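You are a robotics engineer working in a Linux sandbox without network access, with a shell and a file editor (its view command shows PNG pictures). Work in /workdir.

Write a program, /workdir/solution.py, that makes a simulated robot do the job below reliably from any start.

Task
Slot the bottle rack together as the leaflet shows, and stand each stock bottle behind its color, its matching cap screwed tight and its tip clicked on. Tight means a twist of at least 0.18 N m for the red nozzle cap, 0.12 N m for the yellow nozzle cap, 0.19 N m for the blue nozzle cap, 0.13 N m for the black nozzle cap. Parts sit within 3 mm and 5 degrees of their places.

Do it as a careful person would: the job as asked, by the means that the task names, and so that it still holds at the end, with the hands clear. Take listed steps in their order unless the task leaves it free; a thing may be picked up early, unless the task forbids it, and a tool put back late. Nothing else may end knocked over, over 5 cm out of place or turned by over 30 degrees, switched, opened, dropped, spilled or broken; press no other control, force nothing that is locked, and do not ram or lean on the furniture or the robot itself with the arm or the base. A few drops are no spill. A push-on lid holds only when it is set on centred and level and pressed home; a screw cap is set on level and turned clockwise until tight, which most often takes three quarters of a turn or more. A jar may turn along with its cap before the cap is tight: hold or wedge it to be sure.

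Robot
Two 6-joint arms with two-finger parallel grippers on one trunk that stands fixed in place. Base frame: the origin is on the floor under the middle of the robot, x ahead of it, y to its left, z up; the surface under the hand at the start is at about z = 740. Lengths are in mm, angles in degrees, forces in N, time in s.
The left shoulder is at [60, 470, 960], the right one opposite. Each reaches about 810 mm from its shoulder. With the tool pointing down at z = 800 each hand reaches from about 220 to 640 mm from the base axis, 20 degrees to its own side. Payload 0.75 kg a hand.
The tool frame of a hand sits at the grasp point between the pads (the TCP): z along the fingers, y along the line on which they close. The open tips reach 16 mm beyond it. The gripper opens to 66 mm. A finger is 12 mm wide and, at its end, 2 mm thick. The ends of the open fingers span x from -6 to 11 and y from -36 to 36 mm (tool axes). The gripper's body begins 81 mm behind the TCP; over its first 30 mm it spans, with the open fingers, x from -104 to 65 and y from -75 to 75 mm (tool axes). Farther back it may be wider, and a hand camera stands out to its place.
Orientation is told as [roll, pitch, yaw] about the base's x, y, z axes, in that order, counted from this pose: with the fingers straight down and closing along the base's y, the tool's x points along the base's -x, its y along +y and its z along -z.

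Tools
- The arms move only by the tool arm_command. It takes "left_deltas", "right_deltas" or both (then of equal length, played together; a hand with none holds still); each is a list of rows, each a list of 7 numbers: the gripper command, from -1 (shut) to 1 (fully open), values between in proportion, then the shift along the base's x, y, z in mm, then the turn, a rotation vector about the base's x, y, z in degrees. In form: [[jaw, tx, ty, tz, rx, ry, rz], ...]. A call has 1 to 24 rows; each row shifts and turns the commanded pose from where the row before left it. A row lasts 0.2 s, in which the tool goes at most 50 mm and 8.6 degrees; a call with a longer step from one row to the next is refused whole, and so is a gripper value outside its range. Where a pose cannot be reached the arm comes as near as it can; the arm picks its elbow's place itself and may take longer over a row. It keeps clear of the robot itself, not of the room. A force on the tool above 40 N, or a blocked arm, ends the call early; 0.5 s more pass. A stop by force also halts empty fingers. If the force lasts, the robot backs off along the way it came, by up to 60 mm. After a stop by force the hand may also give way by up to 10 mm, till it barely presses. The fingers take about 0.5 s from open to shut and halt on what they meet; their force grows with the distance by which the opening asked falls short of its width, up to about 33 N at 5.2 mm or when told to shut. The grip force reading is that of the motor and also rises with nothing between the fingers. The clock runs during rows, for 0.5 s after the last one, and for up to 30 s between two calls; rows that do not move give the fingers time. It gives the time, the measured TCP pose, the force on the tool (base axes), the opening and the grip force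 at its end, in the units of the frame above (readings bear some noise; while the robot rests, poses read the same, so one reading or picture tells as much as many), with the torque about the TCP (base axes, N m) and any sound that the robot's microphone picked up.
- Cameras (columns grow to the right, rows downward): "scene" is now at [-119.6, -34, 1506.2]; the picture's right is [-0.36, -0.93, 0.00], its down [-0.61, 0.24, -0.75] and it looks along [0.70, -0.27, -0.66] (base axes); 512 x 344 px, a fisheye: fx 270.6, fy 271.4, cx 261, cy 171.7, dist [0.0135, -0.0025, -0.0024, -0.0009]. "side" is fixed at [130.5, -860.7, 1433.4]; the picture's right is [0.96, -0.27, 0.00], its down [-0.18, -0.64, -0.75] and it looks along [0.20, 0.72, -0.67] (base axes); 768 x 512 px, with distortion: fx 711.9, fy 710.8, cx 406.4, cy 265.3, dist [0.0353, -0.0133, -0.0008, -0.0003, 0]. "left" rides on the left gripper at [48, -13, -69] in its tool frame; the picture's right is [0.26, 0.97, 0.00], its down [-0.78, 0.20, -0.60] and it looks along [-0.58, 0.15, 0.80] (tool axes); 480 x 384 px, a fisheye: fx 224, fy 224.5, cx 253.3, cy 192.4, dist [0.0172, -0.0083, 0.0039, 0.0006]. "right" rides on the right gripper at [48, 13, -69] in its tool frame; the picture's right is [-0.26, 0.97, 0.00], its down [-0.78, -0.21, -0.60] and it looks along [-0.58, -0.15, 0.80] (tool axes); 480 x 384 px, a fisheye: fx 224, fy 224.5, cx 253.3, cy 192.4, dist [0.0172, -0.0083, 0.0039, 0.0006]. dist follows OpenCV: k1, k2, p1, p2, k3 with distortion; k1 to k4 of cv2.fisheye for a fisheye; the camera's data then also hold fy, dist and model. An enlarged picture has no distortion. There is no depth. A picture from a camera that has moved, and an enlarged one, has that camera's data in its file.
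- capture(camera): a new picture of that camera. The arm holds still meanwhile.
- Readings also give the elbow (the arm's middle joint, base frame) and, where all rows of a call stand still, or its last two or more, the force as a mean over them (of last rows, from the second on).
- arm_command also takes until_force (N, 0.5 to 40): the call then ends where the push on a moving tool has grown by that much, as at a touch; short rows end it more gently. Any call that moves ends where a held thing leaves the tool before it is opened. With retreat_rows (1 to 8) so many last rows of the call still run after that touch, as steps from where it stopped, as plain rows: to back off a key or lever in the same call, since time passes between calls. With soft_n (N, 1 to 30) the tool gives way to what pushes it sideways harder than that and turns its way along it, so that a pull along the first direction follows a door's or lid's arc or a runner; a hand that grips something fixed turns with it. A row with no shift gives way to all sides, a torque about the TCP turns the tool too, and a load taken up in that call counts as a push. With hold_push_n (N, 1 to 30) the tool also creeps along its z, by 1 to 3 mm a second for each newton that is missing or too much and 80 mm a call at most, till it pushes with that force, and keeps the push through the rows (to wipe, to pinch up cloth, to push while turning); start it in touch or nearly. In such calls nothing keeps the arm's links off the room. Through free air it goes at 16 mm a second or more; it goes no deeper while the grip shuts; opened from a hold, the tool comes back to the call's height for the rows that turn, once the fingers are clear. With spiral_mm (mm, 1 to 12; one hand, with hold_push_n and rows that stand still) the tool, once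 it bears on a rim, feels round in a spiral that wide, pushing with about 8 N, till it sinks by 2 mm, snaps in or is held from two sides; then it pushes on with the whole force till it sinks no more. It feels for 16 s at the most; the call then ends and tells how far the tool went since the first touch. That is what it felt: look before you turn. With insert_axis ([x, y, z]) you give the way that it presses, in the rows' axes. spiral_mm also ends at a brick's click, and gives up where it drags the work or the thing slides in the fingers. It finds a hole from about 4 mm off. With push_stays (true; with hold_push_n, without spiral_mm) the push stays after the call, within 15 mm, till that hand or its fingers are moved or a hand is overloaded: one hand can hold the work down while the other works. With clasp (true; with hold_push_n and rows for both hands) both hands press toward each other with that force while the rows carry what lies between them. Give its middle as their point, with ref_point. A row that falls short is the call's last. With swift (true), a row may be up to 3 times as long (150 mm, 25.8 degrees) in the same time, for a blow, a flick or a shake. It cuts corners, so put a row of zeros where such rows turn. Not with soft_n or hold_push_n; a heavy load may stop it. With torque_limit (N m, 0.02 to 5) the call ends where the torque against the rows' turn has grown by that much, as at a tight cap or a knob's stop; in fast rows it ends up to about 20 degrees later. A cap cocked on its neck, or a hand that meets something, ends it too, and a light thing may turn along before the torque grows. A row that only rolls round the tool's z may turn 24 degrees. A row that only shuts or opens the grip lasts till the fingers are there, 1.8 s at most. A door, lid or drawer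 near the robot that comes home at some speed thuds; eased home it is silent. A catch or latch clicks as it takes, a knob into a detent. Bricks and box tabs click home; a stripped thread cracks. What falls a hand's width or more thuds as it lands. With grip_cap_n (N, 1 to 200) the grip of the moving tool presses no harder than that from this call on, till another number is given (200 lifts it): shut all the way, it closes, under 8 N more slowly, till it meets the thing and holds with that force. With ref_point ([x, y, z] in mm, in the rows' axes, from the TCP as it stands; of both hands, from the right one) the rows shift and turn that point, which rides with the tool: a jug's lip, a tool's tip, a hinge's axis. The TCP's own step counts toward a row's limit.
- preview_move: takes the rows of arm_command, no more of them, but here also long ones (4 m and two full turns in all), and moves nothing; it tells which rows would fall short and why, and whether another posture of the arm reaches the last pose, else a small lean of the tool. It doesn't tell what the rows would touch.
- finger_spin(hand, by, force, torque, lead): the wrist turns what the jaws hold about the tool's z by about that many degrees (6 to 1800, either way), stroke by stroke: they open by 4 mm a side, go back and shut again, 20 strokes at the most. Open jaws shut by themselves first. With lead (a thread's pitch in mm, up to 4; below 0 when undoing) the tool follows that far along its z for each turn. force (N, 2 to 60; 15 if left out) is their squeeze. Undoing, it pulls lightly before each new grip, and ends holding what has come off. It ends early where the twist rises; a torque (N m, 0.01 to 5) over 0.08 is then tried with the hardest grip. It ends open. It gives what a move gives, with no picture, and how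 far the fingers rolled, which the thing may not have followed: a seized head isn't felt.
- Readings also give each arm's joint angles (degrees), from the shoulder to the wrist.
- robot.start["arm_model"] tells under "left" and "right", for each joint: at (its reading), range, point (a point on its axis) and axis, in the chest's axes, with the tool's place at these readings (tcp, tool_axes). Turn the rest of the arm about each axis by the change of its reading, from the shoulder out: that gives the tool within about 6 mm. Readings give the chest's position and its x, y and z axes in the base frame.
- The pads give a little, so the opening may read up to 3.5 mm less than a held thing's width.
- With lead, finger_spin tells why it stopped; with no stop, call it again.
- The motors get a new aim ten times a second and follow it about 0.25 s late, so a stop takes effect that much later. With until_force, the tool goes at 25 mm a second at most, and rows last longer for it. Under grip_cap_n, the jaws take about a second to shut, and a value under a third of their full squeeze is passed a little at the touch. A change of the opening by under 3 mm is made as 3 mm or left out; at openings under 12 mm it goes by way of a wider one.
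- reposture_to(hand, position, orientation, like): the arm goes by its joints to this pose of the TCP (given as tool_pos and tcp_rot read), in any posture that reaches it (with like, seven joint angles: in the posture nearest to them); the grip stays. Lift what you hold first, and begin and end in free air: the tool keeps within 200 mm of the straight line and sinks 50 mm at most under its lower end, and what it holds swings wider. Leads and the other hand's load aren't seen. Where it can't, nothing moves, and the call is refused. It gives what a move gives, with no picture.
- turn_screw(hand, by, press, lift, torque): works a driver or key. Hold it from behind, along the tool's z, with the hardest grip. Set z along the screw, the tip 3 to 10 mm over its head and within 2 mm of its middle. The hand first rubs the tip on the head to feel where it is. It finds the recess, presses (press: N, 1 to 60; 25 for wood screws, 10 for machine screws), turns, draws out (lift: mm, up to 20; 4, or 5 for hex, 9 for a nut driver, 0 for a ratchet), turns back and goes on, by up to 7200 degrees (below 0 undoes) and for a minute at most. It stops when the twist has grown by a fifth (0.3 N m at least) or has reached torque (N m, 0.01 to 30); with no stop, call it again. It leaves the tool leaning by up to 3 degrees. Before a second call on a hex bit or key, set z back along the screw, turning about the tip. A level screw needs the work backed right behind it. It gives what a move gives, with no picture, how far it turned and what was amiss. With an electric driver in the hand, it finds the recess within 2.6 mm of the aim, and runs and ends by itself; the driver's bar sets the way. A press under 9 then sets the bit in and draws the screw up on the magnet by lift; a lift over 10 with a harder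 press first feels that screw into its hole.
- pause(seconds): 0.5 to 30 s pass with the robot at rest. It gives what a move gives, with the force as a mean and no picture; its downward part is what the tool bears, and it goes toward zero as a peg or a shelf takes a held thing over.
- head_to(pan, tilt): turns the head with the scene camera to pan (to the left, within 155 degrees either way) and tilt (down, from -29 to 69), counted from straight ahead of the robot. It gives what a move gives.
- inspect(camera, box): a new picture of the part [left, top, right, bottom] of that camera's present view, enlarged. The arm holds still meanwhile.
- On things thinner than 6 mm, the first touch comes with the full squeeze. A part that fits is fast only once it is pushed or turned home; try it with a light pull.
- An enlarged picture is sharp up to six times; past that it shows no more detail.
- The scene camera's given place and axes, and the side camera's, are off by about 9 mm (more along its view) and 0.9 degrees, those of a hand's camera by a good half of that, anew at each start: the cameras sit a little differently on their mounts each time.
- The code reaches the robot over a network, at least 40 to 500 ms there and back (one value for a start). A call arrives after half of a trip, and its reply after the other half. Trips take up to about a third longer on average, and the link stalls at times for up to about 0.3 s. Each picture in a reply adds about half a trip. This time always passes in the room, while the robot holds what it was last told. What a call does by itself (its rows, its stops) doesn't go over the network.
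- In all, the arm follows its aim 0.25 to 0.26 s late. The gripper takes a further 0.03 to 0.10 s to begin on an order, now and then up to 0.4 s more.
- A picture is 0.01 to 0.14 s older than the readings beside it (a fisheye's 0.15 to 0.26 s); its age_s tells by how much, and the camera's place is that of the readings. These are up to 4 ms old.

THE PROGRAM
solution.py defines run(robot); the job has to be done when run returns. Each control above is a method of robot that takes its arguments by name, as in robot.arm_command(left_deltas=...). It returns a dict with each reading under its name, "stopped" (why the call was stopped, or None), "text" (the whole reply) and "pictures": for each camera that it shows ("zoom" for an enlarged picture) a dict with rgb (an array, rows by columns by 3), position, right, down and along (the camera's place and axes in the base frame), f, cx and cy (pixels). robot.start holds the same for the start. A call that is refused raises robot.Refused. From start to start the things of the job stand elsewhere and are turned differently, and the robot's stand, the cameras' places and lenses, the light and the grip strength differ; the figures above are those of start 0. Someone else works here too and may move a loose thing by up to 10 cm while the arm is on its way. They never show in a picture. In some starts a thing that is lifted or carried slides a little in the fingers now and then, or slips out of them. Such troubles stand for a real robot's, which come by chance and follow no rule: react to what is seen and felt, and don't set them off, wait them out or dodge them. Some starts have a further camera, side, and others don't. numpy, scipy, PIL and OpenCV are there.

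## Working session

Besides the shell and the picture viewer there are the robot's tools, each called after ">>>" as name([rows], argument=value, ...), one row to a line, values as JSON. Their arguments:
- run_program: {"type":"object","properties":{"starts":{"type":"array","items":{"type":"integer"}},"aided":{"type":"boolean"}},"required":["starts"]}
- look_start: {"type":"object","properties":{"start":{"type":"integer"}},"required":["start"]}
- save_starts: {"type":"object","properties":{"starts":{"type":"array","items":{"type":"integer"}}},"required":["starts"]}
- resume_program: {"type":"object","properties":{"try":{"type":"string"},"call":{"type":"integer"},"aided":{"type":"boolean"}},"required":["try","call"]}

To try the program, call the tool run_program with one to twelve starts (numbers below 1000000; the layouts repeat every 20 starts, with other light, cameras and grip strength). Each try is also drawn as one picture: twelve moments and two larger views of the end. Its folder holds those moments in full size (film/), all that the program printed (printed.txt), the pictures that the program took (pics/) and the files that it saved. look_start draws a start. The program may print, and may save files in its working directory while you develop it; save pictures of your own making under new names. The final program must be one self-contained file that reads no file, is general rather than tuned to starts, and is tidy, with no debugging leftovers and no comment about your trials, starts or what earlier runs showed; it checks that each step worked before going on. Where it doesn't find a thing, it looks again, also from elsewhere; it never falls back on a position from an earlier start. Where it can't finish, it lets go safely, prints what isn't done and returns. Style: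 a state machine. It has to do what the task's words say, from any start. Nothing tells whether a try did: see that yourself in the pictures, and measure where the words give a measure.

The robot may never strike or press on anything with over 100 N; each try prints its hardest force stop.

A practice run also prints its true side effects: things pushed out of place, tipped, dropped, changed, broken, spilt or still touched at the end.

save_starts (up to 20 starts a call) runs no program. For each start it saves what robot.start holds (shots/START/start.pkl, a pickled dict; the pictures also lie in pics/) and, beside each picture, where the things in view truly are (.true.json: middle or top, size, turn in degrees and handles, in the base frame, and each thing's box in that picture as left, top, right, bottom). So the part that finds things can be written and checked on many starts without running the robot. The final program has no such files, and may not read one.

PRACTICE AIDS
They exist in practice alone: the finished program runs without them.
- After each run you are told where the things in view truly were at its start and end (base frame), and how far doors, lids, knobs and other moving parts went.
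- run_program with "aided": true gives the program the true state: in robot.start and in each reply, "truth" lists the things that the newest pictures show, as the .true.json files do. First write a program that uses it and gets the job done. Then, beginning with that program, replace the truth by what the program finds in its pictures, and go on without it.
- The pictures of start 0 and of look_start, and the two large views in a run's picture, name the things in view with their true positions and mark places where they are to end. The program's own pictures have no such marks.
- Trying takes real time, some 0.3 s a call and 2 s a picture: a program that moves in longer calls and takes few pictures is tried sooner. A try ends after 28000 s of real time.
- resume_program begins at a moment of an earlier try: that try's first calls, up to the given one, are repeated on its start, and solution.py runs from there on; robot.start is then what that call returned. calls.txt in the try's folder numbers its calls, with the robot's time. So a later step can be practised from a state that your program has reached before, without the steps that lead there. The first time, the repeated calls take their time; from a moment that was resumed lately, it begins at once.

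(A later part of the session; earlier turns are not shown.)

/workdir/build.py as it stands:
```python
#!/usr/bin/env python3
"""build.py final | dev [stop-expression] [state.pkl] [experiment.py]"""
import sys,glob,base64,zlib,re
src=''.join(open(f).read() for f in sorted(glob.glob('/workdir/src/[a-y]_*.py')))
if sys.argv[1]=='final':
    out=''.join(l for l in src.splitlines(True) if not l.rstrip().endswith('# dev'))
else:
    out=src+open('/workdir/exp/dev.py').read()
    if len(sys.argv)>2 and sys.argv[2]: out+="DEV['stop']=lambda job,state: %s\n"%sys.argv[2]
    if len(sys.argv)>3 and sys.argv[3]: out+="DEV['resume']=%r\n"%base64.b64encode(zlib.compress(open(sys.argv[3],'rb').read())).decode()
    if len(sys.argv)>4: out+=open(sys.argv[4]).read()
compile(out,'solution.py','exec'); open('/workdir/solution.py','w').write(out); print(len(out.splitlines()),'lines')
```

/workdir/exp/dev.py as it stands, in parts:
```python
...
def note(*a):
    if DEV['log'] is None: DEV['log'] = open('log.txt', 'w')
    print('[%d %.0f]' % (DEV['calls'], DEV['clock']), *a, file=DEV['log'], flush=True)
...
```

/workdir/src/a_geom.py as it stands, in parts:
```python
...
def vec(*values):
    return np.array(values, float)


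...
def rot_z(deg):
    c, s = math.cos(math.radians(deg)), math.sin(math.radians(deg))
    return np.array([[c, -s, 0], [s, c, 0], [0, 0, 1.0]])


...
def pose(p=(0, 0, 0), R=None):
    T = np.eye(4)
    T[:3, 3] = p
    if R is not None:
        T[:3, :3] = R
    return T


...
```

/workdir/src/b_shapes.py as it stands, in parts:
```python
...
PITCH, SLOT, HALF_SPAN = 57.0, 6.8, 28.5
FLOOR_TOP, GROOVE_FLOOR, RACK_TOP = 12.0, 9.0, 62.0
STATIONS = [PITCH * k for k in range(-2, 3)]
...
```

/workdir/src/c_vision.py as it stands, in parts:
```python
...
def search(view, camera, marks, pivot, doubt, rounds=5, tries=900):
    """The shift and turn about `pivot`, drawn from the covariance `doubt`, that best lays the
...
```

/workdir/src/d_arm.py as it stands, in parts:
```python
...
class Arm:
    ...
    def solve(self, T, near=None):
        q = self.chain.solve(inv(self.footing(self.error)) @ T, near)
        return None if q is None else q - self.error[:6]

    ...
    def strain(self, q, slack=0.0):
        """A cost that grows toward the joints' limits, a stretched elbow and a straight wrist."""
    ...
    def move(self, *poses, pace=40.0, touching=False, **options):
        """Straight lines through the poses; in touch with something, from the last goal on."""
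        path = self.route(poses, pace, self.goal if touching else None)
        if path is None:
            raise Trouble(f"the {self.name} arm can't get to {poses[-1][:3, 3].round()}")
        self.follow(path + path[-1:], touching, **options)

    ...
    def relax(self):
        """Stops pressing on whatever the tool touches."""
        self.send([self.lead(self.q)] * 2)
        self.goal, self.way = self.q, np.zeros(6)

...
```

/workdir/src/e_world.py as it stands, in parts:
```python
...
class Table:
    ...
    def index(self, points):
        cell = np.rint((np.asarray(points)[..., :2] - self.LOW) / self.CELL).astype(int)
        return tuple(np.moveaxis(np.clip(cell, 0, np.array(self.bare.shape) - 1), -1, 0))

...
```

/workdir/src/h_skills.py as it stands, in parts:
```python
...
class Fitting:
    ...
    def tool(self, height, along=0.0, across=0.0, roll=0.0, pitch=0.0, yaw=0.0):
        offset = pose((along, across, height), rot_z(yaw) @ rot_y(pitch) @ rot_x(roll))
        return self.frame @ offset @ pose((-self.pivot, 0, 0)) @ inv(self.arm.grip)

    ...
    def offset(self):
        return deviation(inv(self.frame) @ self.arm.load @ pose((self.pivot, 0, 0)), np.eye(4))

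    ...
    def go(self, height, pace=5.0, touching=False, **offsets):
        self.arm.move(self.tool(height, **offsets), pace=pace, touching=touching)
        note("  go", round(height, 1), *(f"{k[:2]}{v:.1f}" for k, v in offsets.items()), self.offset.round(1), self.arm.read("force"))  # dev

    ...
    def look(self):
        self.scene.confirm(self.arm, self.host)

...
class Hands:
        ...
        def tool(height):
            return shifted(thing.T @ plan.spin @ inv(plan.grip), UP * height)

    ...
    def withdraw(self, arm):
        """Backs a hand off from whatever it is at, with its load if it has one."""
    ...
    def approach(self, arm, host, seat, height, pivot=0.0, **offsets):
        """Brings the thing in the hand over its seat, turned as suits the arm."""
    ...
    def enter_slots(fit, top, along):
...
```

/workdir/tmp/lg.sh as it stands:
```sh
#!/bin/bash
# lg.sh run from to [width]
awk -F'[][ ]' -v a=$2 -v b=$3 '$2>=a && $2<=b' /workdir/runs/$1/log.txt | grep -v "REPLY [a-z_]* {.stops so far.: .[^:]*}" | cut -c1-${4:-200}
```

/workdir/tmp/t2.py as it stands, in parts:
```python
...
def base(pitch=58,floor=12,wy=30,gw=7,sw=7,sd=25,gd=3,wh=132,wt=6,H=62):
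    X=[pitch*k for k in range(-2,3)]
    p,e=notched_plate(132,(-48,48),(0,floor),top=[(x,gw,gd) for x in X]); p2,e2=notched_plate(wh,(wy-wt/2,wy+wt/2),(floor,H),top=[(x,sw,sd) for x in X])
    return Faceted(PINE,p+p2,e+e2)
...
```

```bash
cd /workdir; for s in 161 163 169 171 178 179; do echo $s $(grep -E "RECOVER.*(notches|enter)" runs/025_start$s/log.txt | awk '{print $1$7$8}' | tr -d '[' | tr '\n' ' '); done; n=$(grep -m1 -E "RECOVER.*notches" runs/025_start179/log.txt | tr -d '[' | cut -d' ' -f1); tmp/lg.sh 025_start179 $((n-42)) $n 150 | grep -v BIAS | cut -d' ' -f1,3- | tr -s ' '
```

```text
161 159divider1 222divider1 438divider5
163 228divider4 319divider4 406divider4
169 180divider3 229divider3 301divider3
171 169divider2 220divider2 317divider2 394divider2 476divider3 588divider4
178 160divider2 236divider2
179 121divider1 185divider1 339divider3 391divider3 476divider4 527divider4 648divider5 697divider5
[79 go 49.1 al-3.0 ac0.0 ro6.0 [-3.8 0.9 49.4 6.2 0.3 0. ] [13.2, -11.9, -1.2]
[80 go 45.9 al-3.0 ac-1.5 ro6.0 [-3.4 0.9 47.8 6.3 0.1 0.1] [11.9, -10.1, -1.7]
[81 go 46.8 al-3.0 [-3. -0.4 44.6 -0. 0.1 -0.1] [-11.2, 9.3, -0.1]
[82 wriggle 36.3 al-2.5 pi-5.0 [-3.2 -0.6 34.7 -0.1 -4.8 0. ] [-12.5, 9.6, 0.8]
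[83 look base 0.91/509 [-0.2 -0.4 -0.6 0.1 0.1 -0. ] | HELD 0.87/108 [ 1. -0.1 -0.5 0.1 1.6 -0. ] [308, 308]
[84 wriggle 30.3 al-2.5 pi-5.0 [-2.9 0.2 32.3 -0.2 -5. -0. ] [7.1, -6.0, -1.8]
[85 go 23.8 al-2.5 pi-5.0 [-3.1 1.6 29.2 0.3 -5.1 -0. ] [0.2, 0.9, 10.1]
[86 go 24.8 al-2.5 pi-5.0 [-2.9 1.4 29.5 0.3 -5. -0.3] [-0.7, 1.4, -3.3]
[87 go 24.8 al-1.0 pi-5.0 [-2.6 1.5 29.2 0.2 -4.9 -0. ] [-13.4, 11.4, 5.5]
[88 go 24.8 al0.5 pi-5.0 [-2.3 1.6 29.1 0.1 -4.8 0.1] [-14.5, 13.4, 6.4]
[89 go 24.8 al2.0 pi-5.0 [-2.1 1.9 29.2 0.2 -4.8 0.3] [-13.9, 12.6, 6.5]
[90 go 24.8 al3.5 pi-5.0 [-1.5 2.5 29.3 0.2 -4.7 0.3] [-13.9, 13.1, 7.1]
[91 go 24.8 al5.0 pi-5.0 [-1.1 2.9 29.3 0.1 -4.6 0.4] [-11.0, 11.5, 7.1]
[92 wriggle 36.3 al-3.5 pi-5.0 [-4.2 1.1 36. 0.5 -4.8 0.2] [14.2, -12.0, -3.3]
[93 look base 0.91/492 [ 3.5 4.8 -0.8 0.1 0.1 -2.9] | HELD 0.87/107 [ 1.3 -0.1 -0.3 0.1 2.1 0.1] [301, 303]
[94 wriggle 30.3 al-3.5 pi-5.0 [-5.3 -0.5 33. -0.1 -4.7 0.3] [4.6, -4.3, -0.4]
[95 go 23.8 al-3.5 pi-5.0 [-3.5 0.5 29.3 0.3 -4.9 -0.1] [-5.2, 3.7, 8.5]
[96 go 24.8 al-3.5 pi-5.0 [-3.3 0.5 29.6 0.3 -4.9 -0.4] [-5.3, 3.5, -2.9]
[97 go 24.8 al-2.0 pi-5.0 [-2.7 1.7 29.4 0.4 -5. 0. ] [-11.9, 11.4, 5.6]
[98 go 24.8 al-0.5 pi-5.0 [-2.6 1.5 29.4 0.2 -4.9 0. ] [-12.8, 11.5, 5.6]
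[99 go 24.8 al1.0 pi-5.0 [-2.4 1.6 29.4 0.1 -4.9 0. ] [-13.1, 12.3, 5.7]
[100 go 24.8 al2.5 pi-5.0 [-2. 1.8 29.6 0. -4.8 0.1] [-9.4, 9.3, 6.6]
[101 go 24.8 al4.0 pi-5.0 [-1.6 2. 29.6 -0.1 -4.8 0.2] [-14.7, 14.2, 6.8]
[102 wriggle 36.3 al-2.5 pi-5.0 [-3.4 1.1 36.1 0.2 -4.6 0.1] [14.2, -11.6, -2.2]
[103 look base 0.93/490 [ 2.3 1.5 -0.6 0.1 0.1 -1.1] | HELD 0.87/106 [ 1.3 -0.1 -0.1 0. 2.2 0.2] [309, 310]
[104 wriggle 30.3 al-2.5 pi-5.0 [-3.7 0.5 30.7 0.2 -4.8 -0.1] [14.2, -11.9, -1.4]
[105 go 23.8 al-2.5 pi-5.0 [-3.2 1.1 29. 0.4 -4.9 -0.3] [3.1, -1.0, 9.4]
[106 go 24.8 al-2.5 pi-5.0 [-3.1 0.9 29.3 0.3 -4.9 -0.3] [-4.0, 3.6, -3.0]
[107 go 24.8 al-1.0 pi-5.0 [-2.7 1.5 29.2 0.4 -4.9 -0.1] [-11.2, 9.2, 4.5]
[108 go 24.8 al0.5 pi-5.0 [-2.6 1.6 29.2 0.4 -4.9 -0. ] [-10.7, 10.2, 5.2]
[109 go 24.8 al2.0 pi-5.0 [-2.4 1.7 29.2 0.3 -4.9 0.1] [-14.1, 12.8, 5.4]
[110 go 24.8 al3.5 pi-5.0 [-2.1 1.4 29.1 0.3 -4.9 0.2] [-13.5, 13.3, 5.9]
[111 go 24.8 al5.0 pi-5.0 [-1.6 2. 29.2 0.3 -4.8 0.3] [-8.5, 9.2, 7.1]
[112 wriggle 36.3 al-3.5 pi-5.0 [-4.6 0.7 36.1 0.2 -4.8 -0.2] [12.8, -12.3, -3.5]
[113 look base 0.93/512 [ 1.8 1. -0.5 0.1 0.1 -0.8] | HELD 0.88/106 [ 1.4 -0.1 -0.1 0.1 2.4 0.1] [323, 316]
[114 wriggle 30.3 al-3.5 pi-5.0 [-4.4 0.4 30.5 0.2 -4.9 0.1] [13.9, -11.8, -1.3]
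[115 go 23.8 al-3.5 pi-5.0 [-4.2 0.8 28.7 0.3 -4.9 -0.4] [2.9, -2.1, 9.3]
[116 go 24.8 al-3.5 pi-5.0 [-4. 0.7 28.9 0.3 -5. -0.4] [6.1, -4.1, -2.1]
[117 go 24.8 al-2.0 pi-5.0 [-3.8 1.3 28.8 0.4 -4.9 -0. ] [-12.9, 11.9, 6.2]
[118 go 24.8 al-0.5 pi-5.0 [-3.8 1.1 29.1 0.3 -4.8 0. ] [-14.4, 13.6, 6.0]
[119 go 24.8 al1.0 pi-5.0 [-3.6 1.3 29.1 0.2 -4.6 0. ] [-16.2, 13.8, 6.2]
[120 go 24.8 al2.5 pi-5.0 [-3.3 1.9 28.9 0.2 -4.6 0.1] [-14.4, 13.6, 6.8]
[121 go 24.8 al4.0 pi-5.0 [-2.9 2.3 28.8 0.2 -4.5 0.2] [-11.4, 10.9, 6.2]
[121 STATE RECOVER slot in divider 1 the notches of the divider do not meet
```

```bash
cd /workdir && cat > tmp/cw.py <<'E'
import re,glob,sys,numpy as np
for run in sys.argv[1:]:
    tot=ok=0; out=[]
    for f in sorted(glob.glob(f'/workdir/runs/{run}_start*/log.txt')):
        L=[l for l in open(f) if ' go ' in l or 'STATE' in l or 'wriggle' in l]; s=''
        for i,l in enumerate(L):
            if re.search(r'go 23.8 al-[23].5 pi-5',l) and 'pi-5' in L[i-1] and (' 30.3 ' in L[i-1]):
                seq=[]
                for m in L[i:]:
                    if 'pi-5' not in m or ' 36.3 ' in m: break
                    seq.append(np.array(re.search(r'\[([^\]]*)\] \[',m[m.index('go'):]).group(1).split(),float))
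                good=seq[-1][2]<23.1; tot+=1; ok+=good
                s+=(str(len(seq)) if good else 'J' if seq[-1][2]>31 else 'x')
        out.append(f.split('start')[1][:3]+':'+s)
    print(run,ok,tot,' '.join(out))
E
python tmp/cw.py 022 023 024 025
```

```text
022 0 0 121:
023 0 0 121:
024 29 59 140:23254 142:JJJJxx27JxJxJJJJ662 145:42xx756 147:62524 151:43222 156:xJx4JJJJxx7xJxxx22
025 55 194 161:1x3253xxxx3 163:x723Jxxxxxxxxxxx62 164: 166:x7623 168:7xx63353 169:36Jxxxxxxxxxxx324 171:5JxxxxxxxJJxx2xxxxxxx2xxxxxx26 173:xx5x444 174:5JJJxJJxxJxxx7Jxxxx523 176:x5Jxxxxx5Jxxxxxx7xxxxxx33 178:4Jxxxxxxx2365 179:xxxxxxxx5x7JxxxJxxx2xxxxJxJJ5xxxxxxxx4
```

```bash
cd /workdir && python - <<'E'
import re
for run,k in (('174',0),('174',1),('171',0),('176',0)):
    L=[l for l in open(f'runs/025_start{run}/log.txt') if 'BIAS' not in l]
    idx=[i for i,l in enumerate(L) if re.search(r'go 23.8 al-[23].5 pi-5',l) and float(re.search(r'\[([^\]]*)\] \[',l[l.index('go'):]).group(1).split()[2])>32]
    i=idx[k]
    print(run)
    for l in L[i-5:i+3]: print(re.sub(r'\s+',' ',l)[:135])
E
```

```text
174
[109 191] go 45.5 al-3.0 ac-4.5 ro6.0 [-3.2 0.2 48.6 6.7 -0.4 0.5] [10.6, -8.6, -0.9] 
[110 192] go 47.6 al-3.0 [-1.7 -1.5 46.2 -0.1 0.1 -0.2] [-10.2, 9.1, 0.5] 
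[111 195] wriggle 36.3 al-2.5 pi-5.0 [ 0.4 2. 42.7 0.6 -5.5 -0.1] [-9.7, 7.6, 6.9] 
[112 195] look base 0.92/570 [-1.2 0.2 0.8 -0.1 -0.1 -0.3] | HELD 0.88/101 [ 0.8 -0.2 -0.8 -0.1 1.4 -0.1] [346, 347] 
[113 198] wriggle 30.3 al-2.5 pi-5.0 [-0.1 3.8 41.7 0.9 -5.6 -0. ] [6.4, -3.8, 6.1] 
[114 199] go 23.8 al-2.5 pi-5.0 [-0.1 4.7 40.7 1.2 -5.7 -0.2] [-2.1, 2.7, 17.6] 
[115 201] go 24.8 al-2.5 pi-5.0 [ 0.7 4.6 40.6 1.2 -5.7 -0.2] [-3.5, 4.3, 2.6] 
[116 202] go 24.8 al-1.0 pi-5.0 [ 1. 5.2 39.9 1.1 -5.6 0.2] [-7.7, 8.9, 14.1] 
174
[119 206] go 24.8 al3.5 pi-5.0 [ 1.6 6.2 37.2 1. -5.5 0.3] [-9.1, 9.6, 11.7] 
[120 207] go 24.8 al5.0 pi-5.0 [ 2. 6.6 35.8 0.9 -5.4 0.4] [-7.4, 9.4, 10.7] 
[121 209] wriggle 36.3 al-3.5 pi-5.0 [-1. 2.4 36.9 0.6 -5.1 -0.2] [9.9, -10.3, -3.7] 
[122 209] look base 0.91/569 [-2.4 2.5 1.6 -0.9 -0.1 -0.1] | HELD 0.87/101 [ 2. -0.2 -2.1 -0.2 3.2 -0.1] [336, 322] 
[123 211] wriggle 30.3 al-3.5 pi-5.0 [-0.1 4.2 36.9 1. -5.5 -0. ] [7.9, -7.3, 0.0] 
[124 213] go 23.8 al-3.5 pi-5.0 [ 2.7 4.5 34.6 1.3 -5.9 -0.5] [0.4, -1.2, 10.5] 
[125 214] go 24.8 al-3.5 pi-5.0 [ 2.6 4.3 34.6 1.2 -5.9 -0.4] [-0.5, -0.2, 0.2] 
[126 215] go 24.8 al-2.0 pi-5.0 [ 2.8 3.9 33.5 1.2 -5.8 -0.1] [-6.7, 6.1, 6.8] 
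171
[128 213] go 45.7 al-3.0 ac-3.0 ro6.0 [-3. 0. 48.2 6.4 -0.1 -0.1] [9.2, -8.8, -2.4] 
[129 215] go 47.2 al-3.0 [-1.1 -1.9 46.7 -0.1 0.2 -0.4] [-8.3, 7.5, 2.0] 
[130 217] wriggle 36.3 al-2.5 pi-5.0 [ 0.2 1.6 44.2 0.6 -5.5 -0.2] [6.6, -6.1, 2.7] 
[131 217] look base 0.94/598 [-1.7 -0.2 -0.3 0.1 -0.2 -0.3] | HELD 0.89/90 [ 1. -0.2 -0.4 0. 0.6 0.4] [366, 361] 
[132 220] wriggle 30.3 al-2.5 pi-5.0 [-0.8 4. 41.1 0.8 -5.6 0.2] [-7.4, 7.5, 10.5] 
[133 222] go 23.8 al-2.5 pi-5.0 [-0.5 5.3 39.5 1.1 -5.8 -0. ] [-1.6, 3.6, 19.4] 
[134 223] go 24.8 al-2.5 pi-5.0 [-0.1 4.9 39.6 1.1 -5.7 -0.1] [-8.0, 6.4, 1.3] 
[135 224] go 24.8 al-1.0 pi-5.0 [ 0.4 5.9 37.8 0.8 -5.5 0.3] [-8.8, 10.3, 14.1] 
176
[121 222] go 48.2 al-3.0 ac1.5 ro6.0 [-2.2 -0.1 48.1 5.8 0.3 0. ] [-2.6, 3.0, 1.4] 
[122 224] go 47.1 al-3.0 [-1.9 -0.8 49.1 -0.1 0.1 -0.4] [-9.1, 8.8, 0.2] 
[123 226] wriggle 36.3 al-2.5 pi-5.0 [-0.2 1.6 40.4 0.6 -5.3 0.1] [3.4, -2.9, 8.4] 
[124 226] look base 0.91/589 [-0.4 0.6 -0.2 0.1 -0.2 0.1] | HELD 0.93/95 [ 0.5 -0.3 -0.5 0. 0.3 0.1] [352] 
[125 229] wriggle 30.3 al-2.5 pi-5.0 [ 0.5 2.5 39.7 0.9 -5.5 -0.1] [7.7, -7.1, 3.3] 
[126 231] go 23.8 al-2.5 pi-5.0 [ 0.8 3.2 38.7 1.1 -5.7 -0.3] [-2.7, 3.2, 18.9] 
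[127 232] go 24.8 al-2.5 pi-5.0 [ 1.4 2.8 38.1 1.2 -5.7 -0.4] [-3.5, 4.5, 2.9] 
[128 233] go 24.8 al-1.0 pi-5.0 [ 1.4 3.7 37.1 1.1 -5.5 -0.2] [-8.9, 9.6, 14.2] 
```

```bash
cd /workdir && for s in 179 171; do grep -m2 "STATE FIT" runs/025_start$s/log.txt; done; cat > exp/x_catch.py <<'E'
def experiment(job, state):
    hands, arm, scene = job.hands, job.arm, job.scene
    notch, top, pitch, a0 = 27.3, 53.0, -13.0, -5.0
    res = collections.defaultdict(list)
    def skim(fit, up):
        level = fit.height
        fit.go(level + up, along=a0, pitch=pitch)
        fit.go(level + up, 1.5, True, along=4, pitch=pitch)
    def slack(fit):
        level = fit.height
        arm.relax()
        fit.go(level, 1.5, True, along=5, pitch=pitch)
    def peck(fit):
        level = fit.height
        poses = [fit.tool(level + (1.2 if k % 2 == 0 else -1.5), along=x, pitch=pitch) for k, x in enumerate(np.linspace(a0 + 1, 5, 11))]
        arm.move(*poses, pace=2.0, touching=True); note('  peck', fit.offset.round(1))
    ways = dict(skim=lambda f: skim(f, 0.6), slack=slack, peck=peck)
    for x in (STATIONS[0], STATIONS[2], STATIONS[4]):
        seat = pose((x, 0, GROOVE_FLOOR), rot_z(90))
        try:
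            fit = hands.approach(arm, scene.base, seat, top + 28, HALF_SPAN, along=-6)
            hands.enter_slots(fit, top, -6)
            for name in list(ways) * 4:
                fit.go(notch + 9, 5, True, along=a0, pitch=pitch)
                fit.look()
                fit.go(notch + 3, 3, True, along=a0, pitch=pitch)
                fit.go(notch - 2.5, 2.5, True, along=a0, pitch=pitch)
                level = fit.height
                note('TRY', name)
                ways[name](fit)
                at = fit.offset[0]
                fit.go(level - 6, 2, True, along=at + 1, pitch=pitch)
                res[name].append((round(level, 1), round(at, 1), round(level - fit.height, 1)))
                fit.go(notch + 6, 3, along=fit.offset[0], pitch=pitch)
            fit.go(top + 28, 8, along=a0)
        except Trouble as t:
            print(t); hands.withdraw(arm)
    for k, v in res.items(): print(k, ' '.join('%.0f/%.0f/%.1f' % r for r in v))
E
n=$(grep -m1 "STATE FIT" runs/025_start179/log.txt | tr -d '[' | cut -d' ' -f1); echo $n; ./build.py dev "" runs/025_start179/state_$(printf %04d $n).pkl exp/x_catch.py
```

```text
[65 134] STATE FIT slot in divider 1 
[123 212] STATE FIT slot in divider 1 
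[61 125] STATE FIT slot in divider 1 
[119 200] STATE FIT slot in divider 2 
65
2642 lines
```

>>> resume_program(try="025_start179", call=65)

```text
start 179: the program ran to its end; ended at 621 s after 310 calls; force stops 0; side effects: rack divider2 is still touched; rack base does not stay where it was left; picture: runs/026_start179/film.png
truly, at the start (base frame, mm): bottle rack base middle [478.0, 159.0, 771.0], turned -73.0 degrees; labeled front rail middle [428.0, 566.0, 773.0], turned 5.0 degrees; slotted divider middle [360.0, 489.0, 774.0], turned -85.0 degrees; slotted divider middle [365.0, 434.0, 774.0], turned -85.0 degrees; slotted divider middle [370.0, 380.0, 774.0], turned -85.0 degrees; slotted divider middle [511.0, 478.0, 774.0], turned -85.0 degrees; slotted divider middle [516.0, 424.0, 774.0], turned -85.0 degrees; red stock bottle middle [543.0, -165.0, 801.0], turned -91.0 degrees; yellow stock bottle middle [458.0, -164.0, 801.0], turned -91.0 degrees; blue stock bottle middle [541.0, -265.0, 801.0], turned -91.0 degrees; black stock bottle middle [456.0, -264.0, 801.0], turned -91.0 degrees; red nozzle cap middle [368.0, -165.0, 765.0], turned 59.0 degrees; red nozzle tip middle [281.0, -301.0, 757.0], turned -91.0 degrees; yellow nozzle cap middle [361.0, -302.0, 765.0], turned -91.0 degrees; yellow nozzle tip middle [291.0, -235.0, 754.0], turned 87.0 degrees; blue nozzle cap middle [374.0, -105.0, 765.0], turned 33.0 degrees
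truly, at the end (base frame, mm): bottle rack base middle [366.0, 161.0, 826.0], turned 173.0 degrees; labeled front rail middle [428.0, 566.0, 773.0], turned 5.0 degrees; slotted divider middle [360.0, 489.0, 774.0], turned -85.0 degrees; slotted divider middle [365.0, 434.0, 774.0], turned -85.0 degrees; slotted divider middle [254.0, 174.0, 855.0], turned 173.0 degrees; slotted divider middle [511.0, 478.0, 774.0], turned -85.0 degrees; slotted divider middle [516.0, 424.0, 774.0], turned -85.0 degrees; red stock bottle middle [543.0, -165.0, 801.0], turned -91.0 degrees; yellow stock bottle middle [458.0, -164.0, 801.0], turned -91.0 degrees; blue stock bottle middle [541.0, -265.0, 801.0], turned -91.0 degrees; black stock bottle middle [456.0, -264.0, 801.0], turned -91.0 degrees; red nozzle cap middle [368.0, -165.0, 765.0], turned 59.0 degrees; red nozzle tip middle [281.0, -301.0, 757.0], turned -91.0 degrees; yellow nozzle cap middle [361.0, -302.0, 765.0], turned -91.0 degrees; yellow nozzle tip middle [291.0, -235.0, 754.0], turned 87.0 degrees; blue nozzle cap middle [374.0, -105.0, 765.0], turned 33.0 degrees
skim 29/-1/4.4 26/1/3.7 26/1/3.0 26/1/3.2 29/0/3.3 28/1/3.5 27/0/3.2 28/1/3.8 27/1/3.7 25/2/2.9 26/3/5.2 27/3/3.4
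slack 26/-0/2.4 24/3/4.9 25/1/4.3 26/4/4.5 28/2/3.6 27/1/3.6 28/1/3.5 27/0/3.7 24/2/2.5 24/4/3.7 27/4/4.1 25/4/0.3
peck 27/3/2.6 26/4/-3.3 27/5/-3.3 26/5/-3.0 28/3/-2.3 28/3/-1.8 28/2/-1.5 27/2/-0.8 23/6/4.6 26/5/2.1 26/7/0.2 27/5/3.6
```

```bash
cd /workdir && tmp/lg.sh 026_start179 72 120 140 | grep -v BIAS | cut -d' ' -f1,3- | tr -s ' ' | sed 's/pi-13.0//' | cut -c1-100
```

```text
[72 go 49.5 al-6.0 ac1.5 ro6.0 [-4.8 0.1 49.1 5.8 0. 0. ] [1.1, -0.7, 3.2]
[73 go 45.6 al-6.0 ac1.5 ro6.0 [-4.7 0.8 45.7 6. -0.1 0. ] [3.3, -3.3, 4.0]
[74 go 44.7 al-6.0 [-6.4 -0.5 43.2 -0. 0. 0.3] [-13.0, 10.8, -0.2]
[75 go 36.3 al-5.0  [ -4.4 -0.4 36.5 0.2 -12.9 -0.1] [11.9, -9.0, -2.4]
[76 look base 0.95/497 [ 0. -0.6 -0.5 -0. 0.1 -0.1] | HELD 0.87/111 [ 1.3 -0.1 -0.6 0.1 1. -0.1] [32
[77 go 30.3 al-5.0  [ -5.9 -0.3 29.1 -0. -12.7 0.3] [-13.1, 8.1, 2.3]
[78 go 24.8 al-5.0  [ -5.1 -0. 29.1 -0. -13.1 -0.3] [-3.9, 2.0, 7.9]
[78 TRY skim
[79 go 29.7 al-5.0  [ -4.8 0.7 31.6 0.1 -12.9 -0.3] [7.5, -5.0, -2.4]
[80 go 29.7 al4.0  [ -1. 1.3 28.9 -0.2 -12.6 0.4] [-9.8, 8.9, 3.5]
[81 go 23.1 al-0.0  [ -3. 2.4 24.7 0.4 -13.1 0.1] [4.7, -1.5, 7.5]
[82 go 33.3 al-3.0  [ -3.6 0.7 31.6 0.2 -13.1 0.2] [-0.3, 0.7, -4.7]
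[83 go 36.3 al-5.0  [ -4.7 -1.2 34.8 -0.2 -12.9 -0.3] [8.6, -6.6, -3.3]
[84 look base 0.90/509 [-0.6 0.5 -0.6 0. 0.2 -0.3] | HELD 0.90/110 [ 4. -0.2 1. 0.4 6. 0.2] [311]
[85 go 30.3 al-5.0  [ -6.7 0.1 28.8 -0.1 -12.9 0.4] [-11.2, 10.4, 0.0]
[86 go 24.8 al-5.0  [ -6.2 -0.2 26.5 -0.1 -12.9 0.3] [-4.5, 3.2, 5.2]
[86 TRY slack
[88 go 26.5 al5.0  [ -0.2 1.4 26.4 -0.2 -12.8 0.5] [-13.1, 12.6, 3.7]
[89 go 20.5 al0.8  [ 1.8 1.6 24. 0.3 -13.1 -0. ] [11.9, -9.6, -0.2]
[90 go 33.3 al1.8  [ 0.9 0.2 32.1 0.2 -13. 0.2] [0.2, -0.1, -5.6]
[91 go 36.3 al-5.0  [ -3.1 0.2 36.5 0.1 -13.1 -0.3] [14.0, -10.7, -2.6]
[92 look base 0.82/518 [ 0.8 -0.4 -0.6 0.1 0.1 -0.2] | HELD 0.88/112 [ 4.2 -0.2 0.9 0.3 6.6 0.1] [27
[93 go 30.3 al-5.0  [ -5.8 0.2 29.7 0. -12.9 0. ] [-9.4, 8.0, 0.4]
[94 go 24.8 al-5.0  [ -6.3 -0.4 26.9 -0.2 -12.7 0. ] [-8.8, 6.8, 6.2]
[94 TRY peck
[95 peck [ 2.6 2.7 29.5 0.3 -13.1 0.2]
[96 go 20.9 al3.6  [ 3.2 2.6 24.3 0.4 -13.2 -0.1] [1.1, -2.1, 5.0]
[97 go 33.3 al3.2  [ 2.6 1.2 34.5 0.2 -13.1 0. ] [-1.5, 1.7, -5.1]
[98 go 36.3 al-5.0  [ -3.8 0.6 36.7 0.1 -12.9 0.1] [13.3, -12.1, -2.1]
[99 look base 0.85/529 [ 1.2 -1. -0.6 0.1 0.1 -0.4] | HELD 0.88/113 [ 4.1 -0.2 1. 0.4 6.4 0.1] [291,
[100 go 30.3 al-5.0  [ -4.3 -0.1 27.8 -0.1 -12.9 -0.1] [-12.1, 8.9, 0.5]
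[101 go 24.8 al-5.0  [ -4.2 -0.1 26.4 -0.1 -12.9 -0.2] [2.7, -2.3, 7.2]
[101 TRY skim
[102 go 27.0 al-5.0  [ -4.6 -0.7 26.6 -0.1 -12.9 -0. ] [3.1, -2.1, -4.2]
[103 go 27.0 al4.0  [ 0.9 0.2 24.8 -0.4 -12.8 0.2] [-11.1, 11.1, 0.5]
[104 go 20.4 al1.9  [ 1.5 1.5 22.8 0. -13.1 -0.3] [6.3, -4.4, 8.9]
[105 go 33.3 al1.5  [ -0.8 -1.8 28.3 -0.4 -12.4 -0.2] [0.0, 0.9, -6.0]
[106 go 36.3 al-5.0  [ -3.8 -0.5 33.5 -0.1 -12.8 -0.4] [13.6, -11.9, -4.2]
[107 look base 0.94/497 [ 2.2 2.9 4.5 -1.4 -1.6 0.1] | HELD 0.83/102 [ 5.2 0.1 -0.1 0.1 3.6 0.6] [18
[108 go 30.3 al-5.0  [ -3.7 -0.3 28.9 -0.2 -12.8 -0.3] [12.8, -10.4, -3.7]
[109 go 24.8 al-5.0  [ -4.1 -0.3 23.6 -0.2 -13. -0.3] [0.9, -1.7, 1.9]
[109 TRY slack
[111 go 23.6 al5.0  [ 2.8 -1.6 20.3 -0.6 -12.9 -0.1] [-10.9, 10.3, -1.3]
[112 go 17.6 al3.8  [ 3.8 -0.4 18.7 -0.2 -13.1 -0.3] [2.2, -1.5, 5.4]
[113 go 33.3 al3.8  [ 4.1 0.3 32.5 -0.1 -13.2 -0.2] [0.0, 0.6, -4.3]
[114 go 36.3 al-5.0  [ -2.3 0.5 36.7 0.2 -13.2 0.2] [12.5, -9.5, -2.5]
[115 look base 0.94/497 [-0.1 -0.4 -0.7 0. 0.1 -0.4] | HELD 0.90/112 [ 4. -0.3 1.1 0.4 5.8 0.1] [323
[116 go 30.3 al-5.0  [ -5. -0.5 29.4 -0.3 -13.1 0.2] [-11.0, 7.3, 1.2]
[117 go 24.8 al-5.0  [ -5.5 -0.2 26. -0.2 -12.8 -0. ] [2.4, -0.4, 6.3]
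[117 TRY peck
[118 peck [ 4.5 2.8 31.5 0.3 -13. 0.3]
[119 go 20.0 al5.5  [ 6. 3.8 29.4 0.6 -13.3 0.1] [0.9, 0.9, 12.1]
[120 go 33.3 al6.0  [ 3. -1.5 28.9 -0.6 -12.5 0.4] [8.4, -6.8, -3.3]
```

```bash
cd /workdir && cat > exp/x_catch.py <<'E'
def experiment(job, state):
    hands, arm, scene = job.hands, job.arm, job.scene
    notch, top = 27.3, 53.0
    res = collections.defaultdict(list)
    def slack(fit, s, pitch):
        level = fit.height
        for x in (1, 5):
            arm.relax()
            fit.go(level - 0.5, 1.5, True, along=s * x, pitch=pitch)
    def skim(fit, s, pitch):
        level = fit.height
        fit.go(level + 1.0, along=fit.offset[0] + s, pitch=pitch)
        fit.go(level + 0.8, 1.5, along=4 * s, pitch=pitch)
    def loaded(fit, s, pitch):
        level, extra = fit.height, np.zeros(2)
        for x in (-2, -0.5, 1, 2.5, 3):
            fit.go(level - 1.5, 2.5, True, along=s * x + extra[0], across=extra[1], pitch=pitch)
            extra += 0.8 * (vec(s * x, 0) - fit.offset[:2])
            if fit.height < level - 1.5: break
    ways = dict(slack=(slack, -13), skim=(skim, 28), loaded=(loaded, -9), slackplus=(slack, 22))
    for x in (STATIONS[0], STATIONS[2], STATIONS[4]):
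        seat = pose((x, 0, GROOVE_FLOOR), rot_z(90))
        try:
            fit = hands.approach(arm, scene.base, seat, top + 28, HALF_SPAN, along=-6)
            hands.enter_slots(fit, top, -6)
            for name in list(ways) * 3:
                f, pitch = ways[name]; s = -np.sign(pitch); a0 = -5 * s
                if arm.strain(arm.solve(fit.tool(notch + 8, along=a0, pitch=pitch))) == math.inf: res[name].append('far'); continue
                note('TRY', name)
                fit.go(notch + 4, 5, along=a0)
                fit.go(notch + 6, 5, along=a0, pitch=pitch)
                fit.look(); B = scene.base.T
                fit.go(notch + 3, 3, along=a0, pitch=pitch)
                fit.go(notch - 2.5, 2.5, True, along=a0, pitch=pitch)
                level = fit.height
                f(fit, s, pitch)
                at = fit.offset[0]
                fit.go(level - 3.5, 2, along=at + s, pitch=pitch)
                arm.move(fit.tool(level - 4.5, along=at + s, pitch=pitch / 2), fit.tool(level - 7, along=at + s / 2), fit.tool(level - 10, along=at), pace=1.5, touching=True)
                note('  untilt', fit.offset.round(1)); h = fit.height
                fit.go(h - 1, along=fit.offset[0])
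                fit.look()
                res[name].append('%s%.0f/%.0f/%.0f' % ('+' if h < 22.5 else '-', h, at, np.linalg.norm((scene.base.T @ seat - B @ seat)[:3, 3])))
                fit.go(notch + 3, 3, along=fit.offset[0], across=fit.offset[1])
            fit.go(notch + 4, 5, along=-5)
            fit.go(top + 28, 8, along=-5)
        except Trouble as t:
            print(t); hands.withdraw(arm)
        for k in res: res[k].append('|')
    for k, v in res.items(): print(k, ' '.join(v))
E
./build.py dev "" runs/025_start179/state_0065.pkl exp/x_catch.py
```

```text
2654 lines
```

>>> resume_program(try="025_start179", call=65)

```text
start 179: the program ran to its end; ended at 381 s after 176 calls; force stops 0; side effects: rack divider2 is still touched; picture: runs/027_start179/film.png
truly, at the start (base frame, mm): bottle rack base middle [478.0, 159.0, 771.0], turned -73.0 degrees; labeled front rail middle [428.0, 566.0, 773.0], turned 5.0 degrees; slotted divider middle [360.0, 489.0, 774.0], turned -85.0 degrees; slotted divider middle [365.0, 434.0, 774.0], turned -85.0 degrees; slotted divider middle [370.0, 380.0, 774.0], turned -85.0 degrees; slotted divider middle [511.0, 478.0, 774.0], turned -85.0 degrees; slotted divider middle [516.0, 424.0, 774.0], turned -85.0 degrees; red stock bottle middle [543.0, -165.0, 801.0], turned -91.0 degrees; yellow stock bottle middle [458.0, -164.0, 801.0], turned -91.0 degrees; blue stock bottle middle [541.0, -265.0, 801.0], turned -91.0 degrees; black stock bottle middle [456.0, -264.0, 801.0], turned -91.0 degrees; red nozzle cap middle [368.0, -165.0, 765.0], turned 59.0 degrees; red nozzle tip middle [281.0, -301.0, 757.0], turned -91.0 degrees; yellow nozzle cap middle [361.0, -302.0,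 765.0], turned -91.0 degrees; yellow nozzle tip middle [291.0, -235.0, 754.0], turned 87.0 degrees; blue nozzle cap middle [374.0, -105.0, 765.0], turned 33.0 degrees
truly, at the end (base frame, mm): bottle rack base middle [308.0, 83.0, 770.0], turned -173.0 degrees; labeled front rail middle [428.0, 566.0, 773.0], turned 5.0 degrees; slotted divider middle [360.0, 489.0, 774.0], turned -85.0 degrees; slotted divider middle [365.0, 434.0, 774.0], turned -85.0 degrees; slotted divider middle [251.0, 81.0, 865.0], turned -176.0 degrees; slotted divider middle [511.0, 478.0, 774.0], turned -85.0 degrees; slotted divider middle [516.0, 424.0, 774.0], turned -85.0 degrees; red stock bottle middle [543.0, -165.0, 801.0], turned -91.0 degrees; yellow stock bottle middle [458.0, -164.0, 801.0], turned -91.0 degrees; blue stock bottle middle [541.0, -265.0, 801.0], turned -91.0 degrees; black stock bottle middle [456.0, -264.0, 801.0], turned -91.0 degrees; red nozzle cap middle [368.0, -165.0, 765.0], turned 59.0 degrees; red nozzle tip middle [281.0, -301.0, 757.0], turned -91.0 degrees; yellow nozzle cap middle [361.0, -302.0, 765.0], turned -91.0 degrees; yellow nozzle tip middle [291.0, -235.0, 754.0], turned 87.0 degrees; blue nozzle cap middle [374.0, -105.0, 765.0], turned 33.0 degrees
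the base is not where it was
the base is not where it was
slack +18/1/1 -26/6/3 -26/0/4 | +14/1/0 | +22/5/15 |
skim far far far | | far |
loaded +16/3/1 +19/1/5 +16/4/1 | | -23/3/9 |
slackplus far far far | | far |
```

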